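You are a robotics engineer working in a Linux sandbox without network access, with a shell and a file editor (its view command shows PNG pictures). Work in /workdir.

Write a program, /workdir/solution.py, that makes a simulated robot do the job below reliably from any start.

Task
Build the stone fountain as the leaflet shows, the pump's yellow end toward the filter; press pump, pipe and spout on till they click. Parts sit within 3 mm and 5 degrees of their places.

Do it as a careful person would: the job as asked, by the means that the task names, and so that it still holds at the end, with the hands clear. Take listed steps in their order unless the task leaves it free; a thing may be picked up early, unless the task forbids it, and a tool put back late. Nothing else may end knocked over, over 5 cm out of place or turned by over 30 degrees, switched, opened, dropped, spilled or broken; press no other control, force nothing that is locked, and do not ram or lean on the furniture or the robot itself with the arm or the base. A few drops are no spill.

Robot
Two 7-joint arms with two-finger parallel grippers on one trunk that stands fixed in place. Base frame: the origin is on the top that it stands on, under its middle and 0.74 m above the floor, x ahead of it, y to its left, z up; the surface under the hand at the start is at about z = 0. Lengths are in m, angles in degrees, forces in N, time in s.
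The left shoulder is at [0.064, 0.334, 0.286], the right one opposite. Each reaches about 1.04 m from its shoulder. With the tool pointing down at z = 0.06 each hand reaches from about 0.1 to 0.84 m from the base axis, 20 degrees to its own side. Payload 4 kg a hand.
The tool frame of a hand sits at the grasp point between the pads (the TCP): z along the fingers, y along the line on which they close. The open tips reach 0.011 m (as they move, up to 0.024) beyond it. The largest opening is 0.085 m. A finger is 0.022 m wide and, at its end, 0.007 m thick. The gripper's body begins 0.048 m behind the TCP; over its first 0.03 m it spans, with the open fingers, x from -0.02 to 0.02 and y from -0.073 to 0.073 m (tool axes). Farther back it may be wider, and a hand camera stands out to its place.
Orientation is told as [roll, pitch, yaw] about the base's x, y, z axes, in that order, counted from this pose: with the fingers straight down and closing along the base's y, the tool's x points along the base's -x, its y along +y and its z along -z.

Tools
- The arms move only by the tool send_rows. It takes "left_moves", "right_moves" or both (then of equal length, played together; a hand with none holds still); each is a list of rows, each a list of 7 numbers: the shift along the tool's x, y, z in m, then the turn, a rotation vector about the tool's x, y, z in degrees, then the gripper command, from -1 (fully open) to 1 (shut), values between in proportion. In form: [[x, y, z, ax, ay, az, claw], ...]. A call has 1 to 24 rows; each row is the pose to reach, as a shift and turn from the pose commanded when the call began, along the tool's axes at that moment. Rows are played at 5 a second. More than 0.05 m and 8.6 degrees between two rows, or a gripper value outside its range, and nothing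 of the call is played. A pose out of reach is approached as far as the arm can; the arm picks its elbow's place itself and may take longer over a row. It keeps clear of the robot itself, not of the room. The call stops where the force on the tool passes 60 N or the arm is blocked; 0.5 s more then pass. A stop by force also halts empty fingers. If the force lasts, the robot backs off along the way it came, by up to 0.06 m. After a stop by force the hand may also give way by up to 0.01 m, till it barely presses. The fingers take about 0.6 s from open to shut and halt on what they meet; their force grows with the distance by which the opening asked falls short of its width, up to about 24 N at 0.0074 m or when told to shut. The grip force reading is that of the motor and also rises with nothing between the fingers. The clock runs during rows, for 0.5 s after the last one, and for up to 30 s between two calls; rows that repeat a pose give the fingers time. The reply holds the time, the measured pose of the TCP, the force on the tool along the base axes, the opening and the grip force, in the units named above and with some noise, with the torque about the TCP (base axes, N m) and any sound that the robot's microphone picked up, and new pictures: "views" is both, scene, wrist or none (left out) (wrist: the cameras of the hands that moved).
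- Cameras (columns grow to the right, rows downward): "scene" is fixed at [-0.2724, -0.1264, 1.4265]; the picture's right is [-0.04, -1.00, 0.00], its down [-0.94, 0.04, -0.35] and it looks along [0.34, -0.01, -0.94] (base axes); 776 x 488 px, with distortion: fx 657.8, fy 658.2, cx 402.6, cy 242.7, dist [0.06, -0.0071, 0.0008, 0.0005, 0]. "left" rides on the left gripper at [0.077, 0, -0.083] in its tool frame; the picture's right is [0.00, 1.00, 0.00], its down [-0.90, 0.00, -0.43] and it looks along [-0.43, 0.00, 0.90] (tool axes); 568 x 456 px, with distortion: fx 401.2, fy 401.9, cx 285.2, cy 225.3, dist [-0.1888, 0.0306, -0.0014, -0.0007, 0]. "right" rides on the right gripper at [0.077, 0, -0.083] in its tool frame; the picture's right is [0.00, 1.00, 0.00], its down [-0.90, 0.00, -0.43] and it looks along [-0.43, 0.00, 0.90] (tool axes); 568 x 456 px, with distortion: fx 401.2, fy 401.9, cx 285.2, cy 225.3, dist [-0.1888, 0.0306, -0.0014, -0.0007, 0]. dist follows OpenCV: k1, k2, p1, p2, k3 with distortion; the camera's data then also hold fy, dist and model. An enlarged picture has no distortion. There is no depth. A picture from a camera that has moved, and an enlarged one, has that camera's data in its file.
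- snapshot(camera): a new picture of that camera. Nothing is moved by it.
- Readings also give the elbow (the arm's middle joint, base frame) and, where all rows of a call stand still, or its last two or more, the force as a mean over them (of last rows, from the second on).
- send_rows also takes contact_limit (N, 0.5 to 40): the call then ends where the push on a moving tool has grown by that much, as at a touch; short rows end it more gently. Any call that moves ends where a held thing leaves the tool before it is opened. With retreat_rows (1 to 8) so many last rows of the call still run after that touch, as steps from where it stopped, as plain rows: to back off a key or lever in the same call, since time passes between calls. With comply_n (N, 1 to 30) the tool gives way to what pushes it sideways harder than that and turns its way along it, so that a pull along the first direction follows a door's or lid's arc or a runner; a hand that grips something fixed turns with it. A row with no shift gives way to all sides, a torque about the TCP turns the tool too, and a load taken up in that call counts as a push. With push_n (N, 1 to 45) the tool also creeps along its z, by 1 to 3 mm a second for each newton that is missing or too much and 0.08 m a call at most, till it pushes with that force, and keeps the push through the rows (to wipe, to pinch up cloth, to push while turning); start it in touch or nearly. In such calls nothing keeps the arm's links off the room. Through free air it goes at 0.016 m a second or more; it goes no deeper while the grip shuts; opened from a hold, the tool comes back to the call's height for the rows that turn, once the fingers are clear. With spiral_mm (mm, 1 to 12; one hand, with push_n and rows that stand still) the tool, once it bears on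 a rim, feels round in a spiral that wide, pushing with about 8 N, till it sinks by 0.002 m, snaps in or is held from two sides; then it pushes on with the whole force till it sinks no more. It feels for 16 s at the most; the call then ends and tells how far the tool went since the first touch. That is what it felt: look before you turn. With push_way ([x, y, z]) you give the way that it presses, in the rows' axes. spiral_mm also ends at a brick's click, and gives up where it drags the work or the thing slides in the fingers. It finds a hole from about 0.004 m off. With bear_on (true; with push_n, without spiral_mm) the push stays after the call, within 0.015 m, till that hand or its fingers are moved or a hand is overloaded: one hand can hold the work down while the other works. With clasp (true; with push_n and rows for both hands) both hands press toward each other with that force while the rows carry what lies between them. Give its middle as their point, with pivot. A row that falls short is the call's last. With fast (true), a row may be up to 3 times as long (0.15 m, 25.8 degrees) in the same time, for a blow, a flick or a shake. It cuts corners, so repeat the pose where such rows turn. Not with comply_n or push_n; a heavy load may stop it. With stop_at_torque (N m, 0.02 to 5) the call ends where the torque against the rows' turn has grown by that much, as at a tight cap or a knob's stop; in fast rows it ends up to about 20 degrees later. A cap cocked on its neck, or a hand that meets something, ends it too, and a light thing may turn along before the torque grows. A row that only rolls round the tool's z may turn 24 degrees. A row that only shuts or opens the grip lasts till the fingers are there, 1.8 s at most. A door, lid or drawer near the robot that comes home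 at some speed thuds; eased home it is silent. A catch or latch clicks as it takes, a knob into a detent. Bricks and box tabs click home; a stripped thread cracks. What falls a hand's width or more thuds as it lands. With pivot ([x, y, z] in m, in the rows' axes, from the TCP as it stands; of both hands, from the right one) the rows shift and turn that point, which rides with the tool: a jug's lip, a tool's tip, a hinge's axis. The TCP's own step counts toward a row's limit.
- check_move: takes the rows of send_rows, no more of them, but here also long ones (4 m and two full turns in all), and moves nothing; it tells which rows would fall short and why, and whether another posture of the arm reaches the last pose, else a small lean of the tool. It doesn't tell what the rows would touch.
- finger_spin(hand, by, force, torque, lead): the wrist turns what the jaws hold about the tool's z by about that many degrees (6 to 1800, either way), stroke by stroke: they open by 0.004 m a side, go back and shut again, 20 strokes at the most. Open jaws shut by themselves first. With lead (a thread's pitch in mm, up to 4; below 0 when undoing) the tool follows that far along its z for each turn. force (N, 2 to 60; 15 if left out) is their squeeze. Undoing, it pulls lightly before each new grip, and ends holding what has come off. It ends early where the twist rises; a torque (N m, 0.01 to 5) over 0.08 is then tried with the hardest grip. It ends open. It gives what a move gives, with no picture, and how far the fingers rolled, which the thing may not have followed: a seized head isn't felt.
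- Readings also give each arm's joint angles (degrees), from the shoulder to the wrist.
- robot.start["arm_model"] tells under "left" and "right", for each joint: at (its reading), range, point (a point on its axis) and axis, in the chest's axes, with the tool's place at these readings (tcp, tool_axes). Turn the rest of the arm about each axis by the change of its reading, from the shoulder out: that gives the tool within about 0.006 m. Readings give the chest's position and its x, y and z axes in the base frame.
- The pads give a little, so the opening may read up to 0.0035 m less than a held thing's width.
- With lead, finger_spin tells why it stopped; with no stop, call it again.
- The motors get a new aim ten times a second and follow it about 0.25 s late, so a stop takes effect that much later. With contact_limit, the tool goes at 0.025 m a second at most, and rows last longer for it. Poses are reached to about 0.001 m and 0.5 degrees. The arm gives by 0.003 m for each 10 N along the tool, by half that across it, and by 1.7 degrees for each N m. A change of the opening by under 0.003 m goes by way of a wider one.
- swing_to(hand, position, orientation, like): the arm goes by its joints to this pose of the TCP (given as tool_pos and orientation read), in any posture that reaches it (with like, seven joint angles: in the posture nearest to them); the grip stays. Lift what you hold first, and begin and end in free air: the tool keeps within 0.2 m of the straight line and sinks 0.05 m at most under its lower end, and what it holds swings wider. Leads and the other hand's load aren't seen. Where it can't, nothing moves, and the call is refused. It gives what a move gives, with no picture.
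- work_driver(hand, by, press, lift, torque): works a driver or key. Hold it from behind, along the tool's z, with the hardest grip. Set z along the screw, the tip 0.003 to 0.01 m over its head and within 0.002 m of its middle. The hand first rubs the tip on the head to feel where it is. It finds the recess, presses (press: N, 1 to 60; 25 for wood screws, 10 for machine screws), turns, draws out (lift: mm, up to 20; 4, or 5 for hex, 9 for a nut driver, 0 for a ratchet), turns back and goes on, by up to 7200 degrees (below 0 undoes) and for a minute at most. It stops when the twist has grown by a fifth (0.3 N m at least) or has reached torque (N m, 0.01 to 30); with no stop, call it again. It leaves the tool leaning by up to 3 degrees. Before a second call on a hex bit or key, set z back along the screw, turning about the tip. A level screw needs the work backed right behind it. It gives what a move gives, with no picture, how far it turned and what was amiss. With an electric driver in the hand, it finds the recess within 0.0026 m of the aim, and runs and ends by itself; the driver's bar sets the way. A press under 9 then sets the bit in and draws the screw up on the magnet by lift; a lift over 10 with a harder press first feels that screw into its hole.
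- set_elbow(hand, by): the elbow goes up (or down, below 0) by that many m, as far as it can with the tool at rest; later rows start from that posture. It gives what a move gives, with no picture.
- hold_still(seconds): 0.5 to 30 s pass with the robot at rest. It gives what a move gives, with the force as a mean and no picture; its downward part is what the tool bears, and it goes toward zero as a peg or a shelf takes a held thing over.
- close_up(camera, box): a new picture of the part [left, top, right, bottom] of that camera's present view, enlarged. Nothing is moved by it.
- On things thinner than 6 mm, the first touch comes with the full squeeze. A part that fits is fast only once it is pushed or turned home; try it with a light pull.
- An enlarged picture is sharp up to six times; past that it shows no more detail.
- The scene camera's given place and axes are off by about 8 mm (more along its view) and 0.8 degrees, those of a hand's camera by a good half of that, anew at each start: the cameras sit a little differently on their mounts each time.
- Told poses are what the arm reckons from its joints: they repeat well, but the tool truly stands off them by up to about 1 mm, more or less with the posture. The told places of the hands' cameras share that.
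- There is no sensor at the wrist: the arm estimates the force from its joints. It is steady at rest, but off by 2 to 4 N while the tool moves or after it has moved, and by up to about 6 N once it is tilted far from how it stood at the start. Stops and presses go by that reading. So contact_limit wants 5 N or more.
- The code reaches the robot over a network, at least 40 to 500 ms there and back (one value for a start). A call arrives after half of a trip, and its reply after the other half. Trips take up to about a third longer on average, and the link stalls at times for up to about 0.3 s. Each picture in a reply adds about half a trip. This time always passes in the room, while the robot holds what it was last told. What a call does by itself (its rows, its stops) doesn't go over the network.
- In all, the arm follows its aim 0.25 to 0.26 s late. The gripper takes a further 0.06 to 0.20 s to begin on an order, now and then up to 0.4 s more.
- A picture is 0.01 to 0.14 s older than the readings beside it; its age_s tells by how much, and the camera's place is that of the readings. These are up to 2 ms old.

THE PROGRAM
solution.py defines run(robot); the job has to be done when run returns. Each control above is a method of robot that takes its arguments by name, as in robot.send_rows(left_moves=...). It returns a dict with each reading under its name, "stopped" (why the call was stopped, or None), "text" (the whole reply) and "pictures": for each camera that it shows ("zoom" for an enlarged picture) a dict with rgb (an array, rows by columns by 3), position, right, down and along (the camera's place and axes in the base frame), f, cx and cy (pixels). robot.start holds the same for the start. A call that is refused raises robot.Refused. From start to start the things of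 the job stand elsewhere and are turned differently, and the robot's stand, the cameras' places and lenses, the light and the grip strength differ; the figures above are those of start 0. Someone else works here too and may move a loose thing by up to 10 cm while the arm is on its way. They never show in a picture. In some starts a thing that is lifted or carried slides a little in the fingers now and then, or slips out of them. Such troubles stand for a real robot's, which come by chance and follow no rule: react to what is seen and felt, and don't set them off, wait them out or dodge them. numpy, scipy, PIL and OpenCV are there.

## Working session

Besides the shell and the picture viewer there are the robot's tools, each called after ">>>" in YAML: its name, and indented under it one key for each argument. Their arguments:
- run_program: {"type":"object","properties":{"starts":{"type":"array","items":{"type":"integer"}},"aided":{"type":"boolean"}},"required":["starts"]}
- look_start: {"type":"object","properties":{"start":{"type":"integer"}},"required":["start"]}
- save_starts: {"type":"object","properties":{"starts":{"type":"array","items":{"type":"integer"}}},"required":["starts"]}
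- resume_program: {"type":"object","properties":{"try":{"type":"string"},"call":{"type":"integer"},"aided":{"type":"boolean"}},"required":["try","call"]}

Start 0 reads:
time: 0.0
left_tool_pos: [0.4593, -0.0159, 0.365]
left_orientation: [0.0, 0.0, 0.0]
left_contact_force: [0.0, 0.0, 0.0]
left_ft_torque: [0.0, 0.0, 0.0]
left_opening: 0.0851
left_finger_force: 0.0
left_joint angles: [40.8, 30.7, 0.0, 54.4, 0.0, 94.9, 139.3]
left_elbow: [0.2262, 0.194, 0.648]
right_tool_pos: [0.4481, -0.6048, 0.2599]
right_orientation: [-0.1, 0.0, 0.1]
right_contact_force: [0.0, 0.0, 0.0]
right_ft_torque: [0.0, 0.0, 0.0]
right_opening: 0.0851
right_finger_force: 0.0
right_joint angles: [-21.5, 25.3, 21.2, 84.1, -9.3, 72.3, -136.2]
right_elbow: [0.2271, -0.402, 0.6649]
chest position: [-0.0001, 0.0001, 0.2856]
chest axes: [[1.0, 0.0004, 0.0], [-0.0004, 1.0, 0.0], [0.0, 0.0, 1.0]]
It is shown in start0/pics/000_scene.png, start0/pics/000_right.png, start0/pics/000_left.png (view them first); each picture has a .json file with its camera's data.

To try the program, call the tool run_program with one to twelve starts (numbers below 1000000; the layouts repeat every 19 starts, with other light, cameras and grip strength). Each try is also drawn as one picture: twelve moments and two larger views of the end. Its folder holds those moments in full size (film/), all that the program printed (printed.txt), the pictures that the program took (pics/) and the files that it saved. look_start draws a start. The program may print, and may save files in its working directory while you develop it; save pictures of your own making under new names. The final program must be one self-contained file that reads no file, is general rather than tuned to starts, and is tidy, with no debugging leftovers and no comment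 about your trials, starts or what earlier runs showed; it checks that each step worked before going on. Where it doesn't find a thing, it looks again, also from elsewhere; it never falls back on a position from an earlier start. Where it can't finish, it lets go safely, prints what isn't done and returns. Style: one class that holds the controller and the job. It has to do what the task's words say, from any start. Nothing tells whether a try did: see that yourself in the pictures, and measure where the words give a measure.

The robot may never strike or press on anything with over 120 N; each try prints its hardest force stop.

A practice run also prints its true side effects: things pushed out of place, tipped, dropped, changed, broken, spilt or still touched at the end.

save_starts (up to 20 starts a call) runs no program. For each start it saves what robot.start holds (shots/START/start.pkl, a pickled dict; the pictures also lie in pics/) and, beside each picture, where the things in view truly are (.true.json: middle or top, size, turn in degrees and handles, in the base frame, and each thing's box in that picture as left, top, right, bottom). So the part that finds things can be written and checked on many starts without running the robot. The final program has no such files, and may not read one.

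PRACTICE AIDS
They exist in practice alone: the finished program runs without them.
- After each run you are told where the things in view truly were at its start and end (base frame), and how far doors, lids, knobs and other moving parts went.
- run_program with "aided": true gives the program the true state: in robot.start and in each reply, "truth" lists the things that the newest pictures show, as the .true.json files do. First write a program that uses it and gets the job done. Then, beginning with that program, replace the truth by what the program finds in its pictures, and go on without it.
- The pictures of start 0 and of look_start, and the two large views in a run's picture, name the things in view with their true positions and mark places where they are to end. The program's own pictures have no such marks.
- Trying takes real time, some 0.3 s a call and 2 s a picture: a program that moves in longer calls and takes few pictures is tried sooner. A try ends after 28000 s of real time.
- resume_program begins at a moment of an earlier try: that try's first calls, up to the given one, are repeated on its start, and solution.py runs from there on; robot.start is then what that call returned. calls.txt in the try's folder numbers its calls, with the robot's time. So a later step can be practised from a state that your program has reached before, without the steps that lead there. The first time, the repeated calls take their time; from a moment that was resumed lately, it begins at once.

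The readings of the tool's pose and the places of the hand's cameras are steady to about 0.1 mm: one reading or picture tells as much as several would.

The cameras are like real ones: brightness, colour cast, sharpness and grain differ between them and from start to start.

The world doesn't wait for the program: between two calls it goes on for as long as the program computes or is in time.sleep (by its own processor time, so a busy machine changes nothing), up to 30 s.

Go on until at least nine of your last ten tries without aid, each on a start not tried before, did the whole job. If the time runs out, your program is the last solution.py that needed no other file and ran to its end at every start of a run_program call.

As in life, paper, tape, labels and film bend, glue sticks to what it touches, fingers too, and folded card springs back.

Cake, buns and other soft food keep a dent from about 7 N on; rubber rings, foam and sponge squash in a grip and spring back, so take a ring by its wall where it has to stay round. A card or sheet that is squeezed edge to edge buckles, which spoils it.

```bash
cd /workdir; ls -laR . | head -60; cat start0/pics/*.json
```

```text
.:
total 16
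drwxr-xr-x  4 agent agent 4096 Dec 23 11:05 .
drwxr-xr-x 22 root  root  4096 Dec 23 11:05 ..
drwxr-xr-x  2 agent agent 4096 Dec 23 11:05 pics
drwxr-xr-x  3 agent agent 4096 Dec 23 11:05 start0

./pics:
total 8
drwxr-xr-x 2 agent agent 4096 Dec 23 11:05 .
drwxr-xr-x 4 agent agent 4096 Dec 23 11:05 ..

./start0:
total 12
drwxr-xr-x 3 agent agent 4096 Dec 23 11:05 .
drwxr-xr-x 4 agent agent 4096 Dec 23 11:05 ..
drwxr-xr-x 2 agent agent 4096 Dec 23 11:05 pics

./start0/pics:
total 1124
drwxr-xr-x 2 agent agent   4096 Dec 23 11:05 .
drwxr-xr-x 3 agent agent   4096 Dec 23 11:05 ..
-rw-r--r-- 1 agent agent    277 Jan  1  1970 000_left.json
-rw-r--r-- 1 agent agent 310307 Jan  1  1970 000_left.png
-rw-r--r-- 1 agent agent    278 Jan  1  1970 000_right.json
-rw-r--r-- 1 agent agent 266266 Jan  1  1970 000_right.png
-rw-r--r-- 1 agent agent    275 Jan  1  1970 000_scene.json
-rw-r--r-- 1 agent agent 544954 Jan  1  1970 000_scene.png
{"position": [0.3835, -0.0164, 0.448], "right": [-0.0009, 1.0, -0.0023], "down": [0.9018, 0.0018, 0.4322], "along": [0.4322, -0.0016, -0.9018], "f": 401.2, "cx": 285.2, "cy": 225.3, "fy": 401.9, "dist": [-0.1888, 0.0306, -0.0014, -0.0007, 0], "model": "radial", "age_s": 0.045}{"position": [0.3717, -0.6045, 0.3435], "right": [-0.0028, 1.0, -0.0032], "down": [0.9016, 0.0039, 0.4324], "along": [0.4324, -0.0017, -0.9016], "f": 401.2, "cx": 285.2, "cy": 225.3, "fy": 401.9, "dist": [-0.1888, 0.0306, -0.0014, -0.0007, 0], "model": "radial", "age_s": 0.032}{"position": [-0.2724, -0.1264, 1.4265], "right": [-0.0415, -0.9991, 0.0], "down": [-0.9377, 0.0389, -0.3453], "along": [0.345, -0.0143, -0.9385], "f": 657.8, "cx": 402.6, "cy": 242.7, "fy": 658.2, "dist": [0.06, -0.0071, 0.0008, 0.0005, 0], "model": "radial", "age_s": 0.05}
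```

View /workdir/start0/pics/000_scene.png

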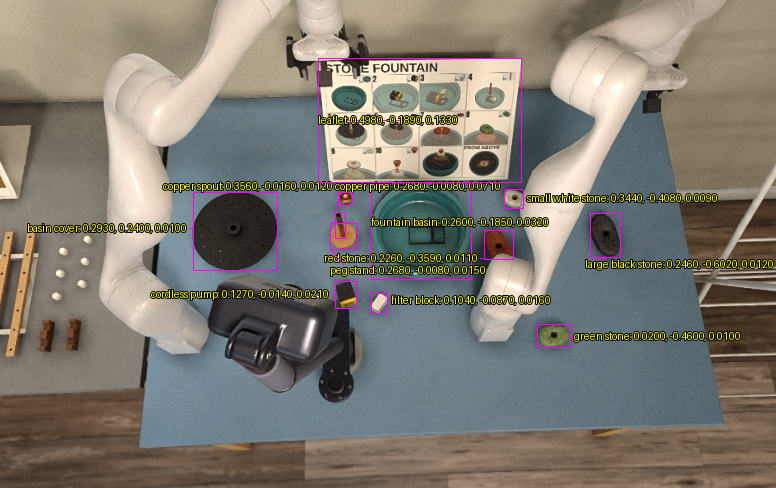

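View /workdir/start0/pics/000_right.png

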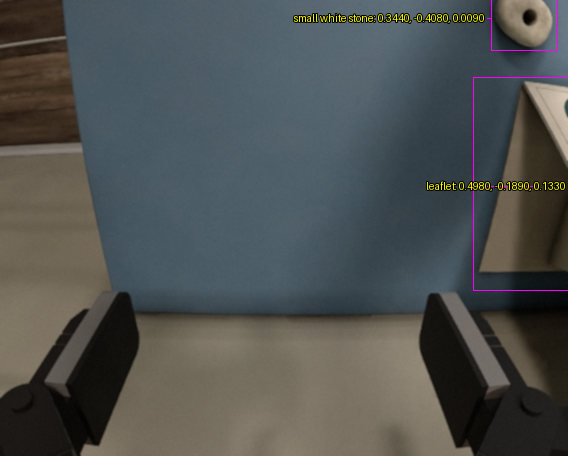

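View /workdir/start0/pics/000_left.png

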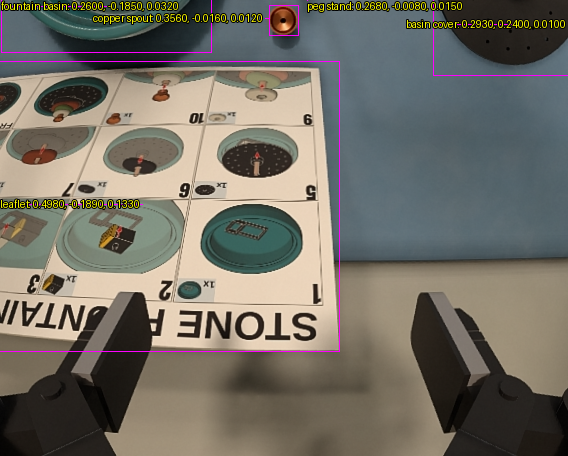

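>>> save_starts:
  starts: [0,1,2,3,4,5,6,7,8]

```text
shots/0: start.pkl, pics/000_scene.true.json, pics/000_right.true.json, pics/000_left.true.json
shots/1: start.pkl, pics/000_scene.true.json, pics/000_right.true.json, pics/000_left.true.json
shots/2: start.pkl, pics/000_scene.true.json, pics/000_right.true.json, pics/000_left.true.json
shots/3: start.pkl, pics/000_scene.true.json, pics/000_right.true.json, pics/000_left.true.json
shots/4: start.pkl, pics/000_scene.true.json, pics/000_right.true.json, pics/000_left.true.json
shots/5: start.pkl, pics/000_scene.true.json, pics/000_right.true.json, pics/000_left.true.json
shots/6: start.pkl, pics/000_scene.true.json, pics/000_right.true.json, pics/000_left.true.json
shots/7: start.pkl, pics/000_scene.true.json, pics/000_right.true.json, pics/000_left.true.json
shots/8: start.pkl, pics/000_scene.true.json, pics/000_right.true.json, pics/000_left.true.json
```

```bash
cd /workdir; cat > solution.py <<'E'
import numpy as np
from PIL import Image
def run(robot):
    print(robot.start.keys())
    print(robot.start['text'])
    print(robot.start['arm_model'])
    for i,b in enumerate([[315,55,525,187],[318,65,428,135],[415,65,525,135],[318,115,428,185],[415,115,525,185],[360,190,490,280],[310,185,400,320]]):
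        r=robot.close_up(camera='scene',box=b)
        print(r['text'], {k:v for k,v in r['pictures']['zoom'].items() if k!='rgb'}, r['pictures']['zoom']['rgb'].shape)
E
nproc; free -g; python -c "import cv2,scipy,numpy,sys;print(cv2.__version__,scipy.__version__,numpy.__version__,sys.version)"; pip list 2>/dev/null
```

```text
2
               total        used        free      shared  buff/cache   available
Mem:               3           0           3           0           0           3
Swap:              0           0           0
4.12.0 1.16.1 2.3.5 3.13.15 (main, Aug  5 2026, 12:25:43) [GCC 15.3.0]
```

>>> run_program:
  starts: [0]
  aided: true

```text
start 0: the program ran to its end; ended at 2 s after 7 calls; force stops 0; side effects: none; picture: runs/002_start0/film.png
truly, at the start (base frame, m): fountain basin middle [0.26, -0.185, 0.032], turned -91.0 degrees; filter block middle [0.104, -0.087, 0.016], turned 53.0 degrees; basin cover middle [0.293, 0.24, 0.01], turned -62.0 degrees; large black stone middle [0.246, -0.602, 0.012], turned 10.0 degrees; red stone middle [0.226, -0.359, 0.011], turned 25.0 degrees; green stone middle [0.02, -0.46, 0.01], turned -84.0 degrees; small white stone middle [0.344, -0.408, 0.009], turned -116.0 degrees; cordless pump middle [0.127, -0.014, 0.021], turned -163.0 degrees; copper pipe middle [0.268, -0.008, 0.071], turned 109.0 degrees; copper spout middle [0.356, -0.016, 0.012], turned 2.0 degrees; leaflet middle [0.498, -0.189, 0.133], turned -91.0 degrees; peg stand middle [0.268, -0.008, 0.015], turned 109.0 degrees
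truly, at the end (base frame, m): fountain basin middle [0.26, -0.185, 0.032], turned -91.0 degrees; filter block middle [0.104, -0.087, 0.016], turned 53.0 degrees; basin cover middle [0.293, 0.24, 0.01], turned -62.0 degrees; large black stone middle [0.246, -0.602, 0.012], turned 10.0 degrees; red stone middle [0.226, -0.359, 0.011], turned 25.0 degrees; green stone middle [0.02, -0.46, 0.01], turned -84.0 degrees; small white stone middle [0.344, -0.408, 0.009], turned -116.0 degrees; cordless pump middle [0.127, -0.014, 0.021], turned -163.0 degrees; copper pipe middle [0.268, -0.008, 0.071], turned 109.0 degrees; copper spout middle [0.356, -0.016, 0.012], turned 2.0 degrees; leaflet middle [0.498, -0.189, 0.133], turned -91.0 degrees; peg stand middle [0.268, -0.008, 0.015], turned 109.0 degrees
6044, 0.2837], [0.4478, -0.6045, 0.1162]], 'axis': [[0.0, 0.0, 1.0], [0.3673, 0.9301, 0.0], [-0.3968, 0.1567, -0.9044], [0.6469, 0.7468, -0.1544], [-0.6888, 0.6591, 0.302], [0.6912, 0.7227, -0.0008], [-0.0006, 0.0017, 1.0]], 'slides': [False, False, False, False, False, False, False], 'tcp': [0.4478, -0.6048, -0.0258], 'tool_axes': [[-1.0, -0.0015, -0.0006], [-0.0015, 1.0, -0.0017], [0.0006, -0.0017, -1.0]]}}
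3.70 times; it has an f, cx and cy of its own {'position': array([-0.2724, -0.1264,  1.4265]), 'right': array([-0.0415, -0.9991,  0.    ]), 'down': array([-0.9377,  0.0389, -0.3453]), 'along': array([ 0.345 , -0.0143, -0.9385]), 'f': 2436.3, 'cx': 323.9, 'cy': 692.4, 'age_s': 0.033} (487, 776, 3)
7.02 times; it has an f, cx and cy of its own {'position': array([-0.2724, -0.1264,  1.4265]), 'right': array([-0.0415, -0.9991,  0.    ]), 'down': array([-0.9377,  0.0389, -0.3453]), 'along': array([ 0.345 , -0.0143, -0.9385]), 'f': 4616.0, 'cx': 595.1, 'cy': 1241.4, 'age_s': 0.02} (487, 776, 3)
7.00 times; it has an f, cx and cy of its own {'position': array([-0.2724, -0.1264,  1.4265]), 'right': array([-0.0415, -0.9991,  0.    ]), 'down': array([-0.9377,  0.0389, -0.3453]), 'along': array([ 0.345 , -0.0143, -0.9385]), 'f': 4605.2, 'cx': -82.3, 'cy': 1238.5, 'age_s': 0.037} (487, 776, 3)
6.98 times; it has an f, cx and cy of its own {'position': array([-0.2724, -0.1264,  1.4265]), 'right': array([-0.0415, -0.9991,  0.    ]), 'down': array([-0.9377,  0.0389, -0.3453]), 'along': array([ 0.345 , -0.0143, -0.9385]), 'f': 4594.4, 'cx': 594.4, 'cy': 889.5, 'age_s': 0.024} (487, 776, 3)
6.98 times; it has an f, cx and cy of its own {'position': array([-0.2724, -0.1264,  1.4265]), 'right': array([-0.0415, -0.9991,  0.    ]), 'down': array([-0.9377,  0.0389, -0.3453]), 'along': array([ 0.345 , -0.0143, -0.9385]), 'f': 4589.0, 'cx': -80.9, 'cy': 888.5, 'age_s': 0.038} (487, 776, 3)
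5.42 times; it has an f, cx and cy of its own {'position': array([-0.2724, -0.1264,  1.4265]), 'right': array([-0.0415, -0.9991,  0.    ]), 'down': array([-0.9377,  0.0389, -0.3453]), 'along': array([ 0.345 , -0.0143, -0.9385]), 'f': 3565.0, 'cx': 266.7, 'cy': 285.4, 'age_s': 0.025} (487, 776, 3)
3.62 times; it has an f, cx and cy of its own {'position': array([-0.2724, -0.1264,  1.4265]), 'right': array([-0.0415, -0.9991,  0.    ]), 'down': array([-0.9377,  0.0389, -0.3453]), 'along': array([ 0.345 , -0.0143, -0.9385]), 'f': 2378.1, 'cx': 559.8, 'cy': 208.3, 'age_s': 0.049} (487, 776, 3)
```

```bash
cd /workdir; ls -R runs | head -60; head -c 5000 runs/002_start0/printed.txt; cat shots/0/pics/000_scene.true.json
```

```text
runs:
002_start0

runs/002_start0:
calls.txt
film
film.png
pics
printed.txt
solution.py

runs/002_start0/film:
00_0s.png
01_0s.png
02_0s.png
03_0s.png
04_0s.png
05_0s.png
06_2s.png
07_2s.png
08_2s.png
09_2s.png
10_2s.png
11_2s.png

runs/002_start0/pics:
000_left.json
000_left.png
000_right.json
000_right.png
000_scene.json
000_scene.png
001_zoom.json
001_zoom.png
002_zoom.json
002_zoom.png
003_zoom.json
003_zoom.png
004_zoom.json
004_zoom.png
005_zoom.json
005_zoom.png
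006_zoom.json
006_zoom.png
007_zoom.json
007_zoom.png
dict_keys(['stopped', 'text', 'time', 'left_tool_pos', 'left_orientation', 'left_contact_force', 'left_ft_torque', 'left_opening', 'left_finger_force', 'left_joint angles', 'left_elbow', 'right_tool_pos', 'right_orientation', 'right_contact_force', 'right_ft_torque', 'right_opening', 'right_finger_force', 'right_joint angles', 'right_elbow', 'chest position', 'chest axes', 'truth', 'pictures', 'arm_model'])
time: 0.0
left_tool_pos: [0.4593, -0.0159, 0.365]
left_orientation: [0.0, 0.0, 0.0]
left_contact_force: [0.0, 0.0, 0.0]
left_ft_torque: [0.0, 0.0, 0.0]
left_opening: 0.0851
left_finger_force: 0.0
left_joint angles: [40.8, 30.7, 0.0, 54.4, 0.0, 94.9, 139.3]
left_elbow: [0.2262, 0.194, 0.648]
right_tool_pos: [0.4481, -0.6048, 0.2599]
right_orientation: [-0.1, 0.0, 0.1]
right_contact_force: [0.0, 0.0, 0.0]
right_ft_torque: [0.0, 0.0, 0.0]
right_opening: 0.0851
right_finger_force: 0.0
right_joint angles: [-21.5, 25.3, 21.2, 84.1, -9.3, 72.3, -136.2]
right_elbow: [0.2271, -0.402, 0.6649]
chest position: [-0.0001, 0.0001, 0.2856]
chest axes: [[1.0, 0.0004, 0.0], [-0.0004, 1.0, 0.0], [0.0, 0.0, 1.0]]
{'left': {'at': [40.78, 30.72, 0.03, 54.38, -0.03, 94.87, 139.28], 'range': [[-175.0, 175.0], [-126.0, 126.0], [-175.0, 175.0], [2.0, 145.0], [-175.0, 175.0], [-117.0, 117.0], [-175.0, 175.0]], 'point': [[0.06, 0.33, -0.1283], [0.0635, 0.3341, 0.0], [0.1491, 0.2687, 0.1809], [0.2263, 0.1937, 0.3617], [0.3795, 0.0533, 0.3795], [0.4593, -0.0158, 0.3886], [0.4592, -0.016, 0.2211]], 'axis': [[0.0, 0.0, -1.0], [0.6531, 0.7573, 0.0], [0.3869, -0.3337, 0.8596], [0.6528, 0.7576, 0.0003], [0.7548, -0.6504, 0.0854], [0.6528, 0.7575, -0.0002], [0.0003, -0.0005, -1.0]], 'slides': [False, False, False, False, False, False, False], 'tcp':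 [0.4593, -0.016, 0.0791], 'tool_axes': [[-1.0, 0.0006, -0.0003], [0.0006, 1.0, -0.0005], [0.0003, -0.0005, -1.0]]}, 'right': {'at': [-21.55, 25.25, 21.22, 84.06, -9.27, 72.33, -136.19], 'range': [[-175.0, 175.0], [-126.0, 126.0], [-175.0, 175.0], [2.0, 145.0], [-175.0, 175.0], [-117.0, 117.0], [-175.0, 175.0]], 'point': [[0.06, -0.33, -0.1283], [0.058, -0.335, 0.0], [0.1392, -0.3739, 0.1903], [0.2268, -0.4021, 0.3796], [0.3745, -0.5347, 0.3157], [0.4475, -0.6044, 0.2837], [0.4478, -0.6045, 0.1162]], 'axis': [[0.0, 0.0, 1.0], [0.3673, 0.9301, 0.0], [-0.3968, 0.1567, -0.9044], [0.6469, 0.7468, -0.1544], [-0.6888, 0.6591, 0.302], [0.6912, 0.7227, -0.0008], [-0.0006, 0.0017, 1.0]], 'slides': [False, False, False, False, False, False, False], 'tcp': [0.4478, -0.6048, -0.0258], 'tool_axes': [[-1.0, -0.0015, -0.0006], [-0.0015, 1.0, -0.0017], [0.0006, -0.0017, -1.0]]}}
3.70 times; it has an f, cx and cy of its own {'position': array([-0.2724, -0.1264,  1.4265]), 'right': array([-0.0415, -0.9991,  0.    ]), 'down': array([-0.9377,  0.0389, -0.3453]), 'along': array([ 0.345 , -0.0143, -0.9385]), 'f': 2436.3, 'cx': 323.9, 'cy': 692.4, 'age_s': 0.033} (487, 776, 3)
7.02 times; it has an f, cx and cy of its own {'position': array([-0.2724, -0.1264,  1.4265]), 'right': array([-0.0415, -0.9991,  0.    ]), 'down': array([-0.9377,  0.0389, -0.3453]), 'along': array([ 0.345 , -0.0143, -0.9385]), 'f': 4616.0, 'cx': 595.1, 'cy': 1241.4, 'age_s': 0.02} (487, 776, 3)
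7.00 times; it has an f, cx and cy of its own {'position': array([-0.2724, -0.1264,  1.4265]), 'right': array([-0.0415, -0.9991,  0.    ]), 'down': array([-0.9377,  0.0389, -0.3453]), 'along': array([ 0.345 , -0.0143, -0.9385]), 'f': 4605.2, 'cx': -82.3, 'cy': 1238.5, 'age_s': 0.037} (487, 776, 3)
6.98 times; it has an f, cx and cy of its own {'position': array([-0.2724, -0.1264,  1.4265]), 'right': array([-0.0415, -0.9991,  0.    ]), 'down': array([-0.9377,  0.0389, -0.3453]), 'along': array([ 0.345 , -0.0143, -0.9385]), 'f': 4594.4, 'cx': 594.4, 'cy': 889.5, 'age_s': 0.024} (487, 776, 3)
6.98 times; it has an f, cx and cy of its own {'position': array([-0.2724, -0.1264,  1.4265]), 'right': array([-0.0415, -0.9991,  0.    ]), 'down': array([-0.9377,  0.0389, -0.3453]), 'along': array([ 0.345 , -0.0143, -0.9385]), 'f': 4589.0, 'cx': -80.9, 'cy': 888.5, 'age_s': 0.038} (487, 776, 3)
5.42 times; it has an f, cx and cy of its own {'position': array([-0.2724, -0.1264,  1.4265]), 'right': array([-0.0415, -0.9991,  0.    ]), 'down': array([-0.9377,  0.0389, -0.3453]), 'along': array([ 0.345 , -0.0143, -0.9385]), 'f': 3565.0, 'cx': 266.7, 'cy': 285.4, 'age_s': 0.025} (487, 776, 3)
3.62 times; it has an f, cx and cy of its own {'position': array([-0.2724, -0.1264,  1.4265]), 'right': array([-0.0415, -0.9991,  0.    ]), 'down': array([-0.9377,  0.0389, -0.3453]), 'along': array([ 0.345 , -0.0143, -0.9385]), 'f': 2378.1, 'cx': 559.8, 'cy': 208.3, 'age_s': 0.049} (487, 776, 3)
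{"time_s": 0.0, "things": [{"name": "fountain basin", "centre": [0.26, -0.185, 0.032], "size": [0.22, 0.22, 0.064], "yaw": -91.0, "tilt": 0, "foot_top_z": [0.0, 0.064], "box": [371, 183, 471, 279]}, {"name": "filter block", "centre": [0.104, -0.087, 0.016], "size": [0.02, 0.036, 0.032], "yaw": 53.0, "tilt": 0, "foot_top_z": [0.0, 0.032], "box": [371, 293, 387, 313]}, {"name": "basin cover", "centre": [0.293, 0.24, 0.01], "size": [0.192, 0.192, 0.019], "yaw": -62.0, "tilt": 0, "foot_top_z": [0.0, 0.019], "box": [193, 192, 277, 270]}, {"name": "large black stone", "centre": [0.246, -0.602, 0.012], "size": [0.103, 0.057, 0.023], "yaw": 10.0, "tilt": 0, "foot_top_z": [0.0, 0.023], "box": [590, 213, 620, 257]}, {"name": "red stone", "centre": [0.226, -0.359, 0.011], "size": [0.085, 0.053, 0.021], "yaw": 25.0, "tilt": 0, "foot_top_z": [0.0, 0.021], "box": [484, 230, 513, 259]}, {"name": "green stone", "centre": [0.02, -0.46, 0.01], "size": [0.067, 0.046, 0.02], "yaw": -84.0, "tilt": 0, "foot_top_z": [0.0, 0.02], "box": [537, 324, 570, 347]}, {"name": "small white stone", "centre": [0.344, -0.408, 0.009], "size": [0.051, 0.039, 0.018], "yaw": -116.0, "tilt": 0, "foot_top_z": [0.0, 0.018], "box": [504, 189, 523, 208]}, {"name": "cordless pump", "centre": [0.127, -0.014, 0.021], "size": [0.046, 0.036, 0.041], "yaw": -163.0, "tilt": 0, "foot_top_z": [0.0, 0.041], "box": [335, 281, 357, 308]}, {"name": "copper pipe", "centre": [0.268, -0.008, 0.071], "size": [0.012, 0.012, 0.119], "yaw": 109.0, "tilt": 0, "foot_top_z": [0.012, 0.131], "box": [335, 212, 345, 238]}, {"name": "copper spout", "centre": [0.356, -0.016, 0.012], "size": [0.029, 0.029, 0.023], "yaw": 2.0, "tilt": 0, "foot_top_z": [0.0, 0.023], "box": [339, 192, 352, 205]}, {"name": "leaflet", "centre": [0.498, -0.189, 0.133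], "size": [0.42, 0.193, 0.265], "yaw": -91.0, "tilt": 0, "foot_top_z": [0.0, 0.265], "box": [318, 58, 521, 182]}, {"name": "peg stand", "centre": [0.268, -0.008, 0.015], "size": [0.06, 0.06, 0.03], "yaw": 109.0, "tilt": 0, "foot_top_z": [0.0, 0.03], "box": [330, 223, 357, 249]}]}
```

View /workdir/runs/002_start0/film.png

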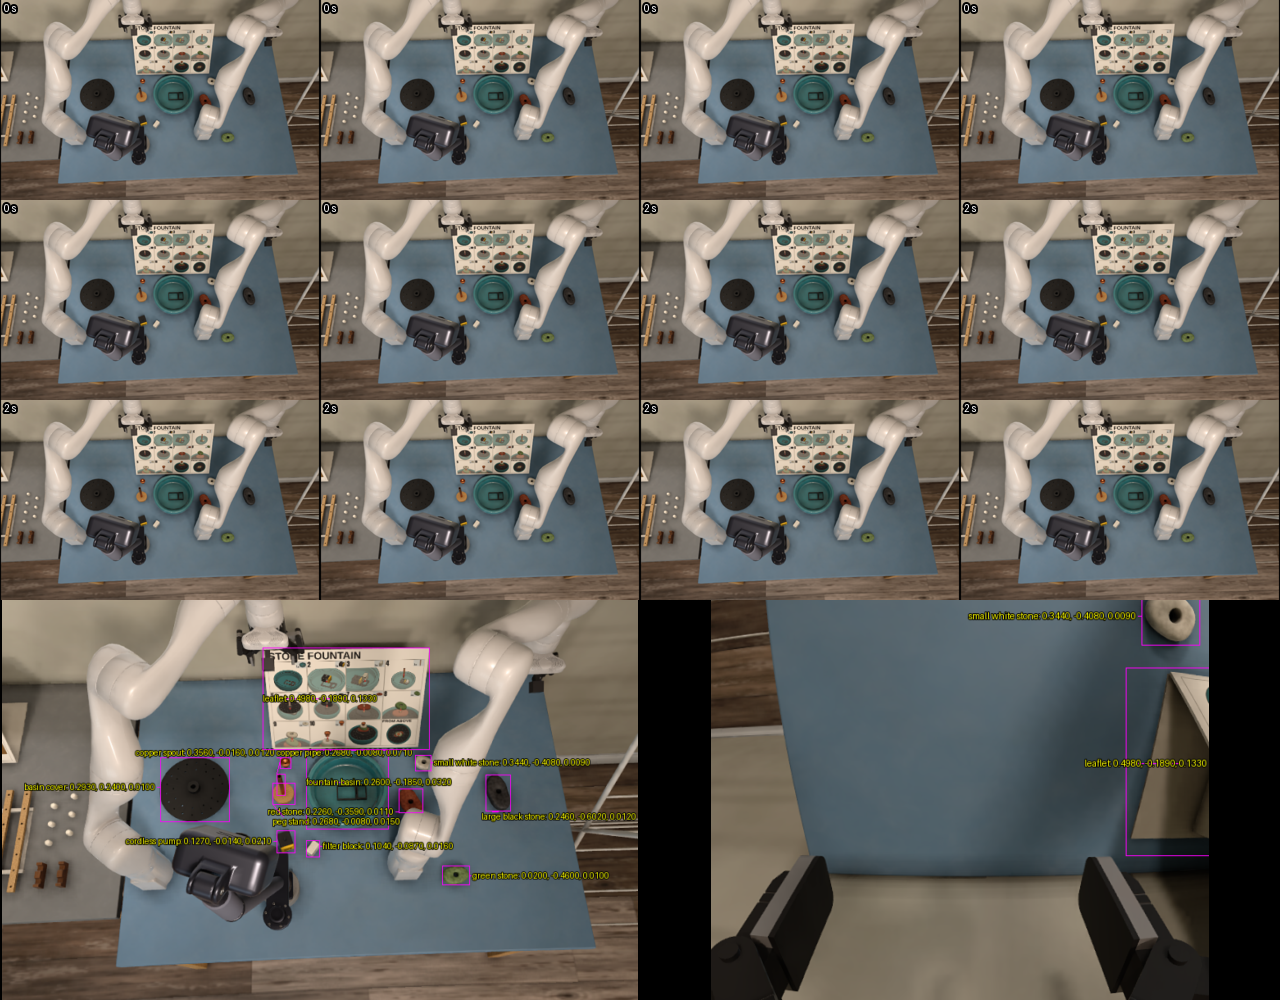

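```bash
cd /workdir; cat > mont.py <<'E'
import sys
from PIL import Image, ImageDraw
out=sys.argv[1]; cols=int(sys.argv[2]); sc=float(sys.argv[3]); fs=sys.argv[4:]
ims=[Image.open(f).convert('RGB') for f in fs]
w=int(max(i.width for i in ims)*sc);h=int(max(i.height for i in ims)*sc)
M=Image.new('RGB',(w*cols,h*((len(ims)+cols-1)//cols)))
for k,i in enumerate(ims):
    j=i.resize((int(i.width*sc),int(i.height*sc)),Image.LANCZOS)
    ImageDraw.Draw(j).text((2,2),fs[k][-34:],fill=(255,0,255))
    M.paste(j,(k%cols*w,k//cols*h))
M.save(out)
E
python mont.py pics/a.png 2 1 runs/002_start0/pics/00[2-7]_zoom.png;  python mont.py pics/b.png 3 0.85 shots/*/pics/000_scene.png
```

```text
(no output)
```

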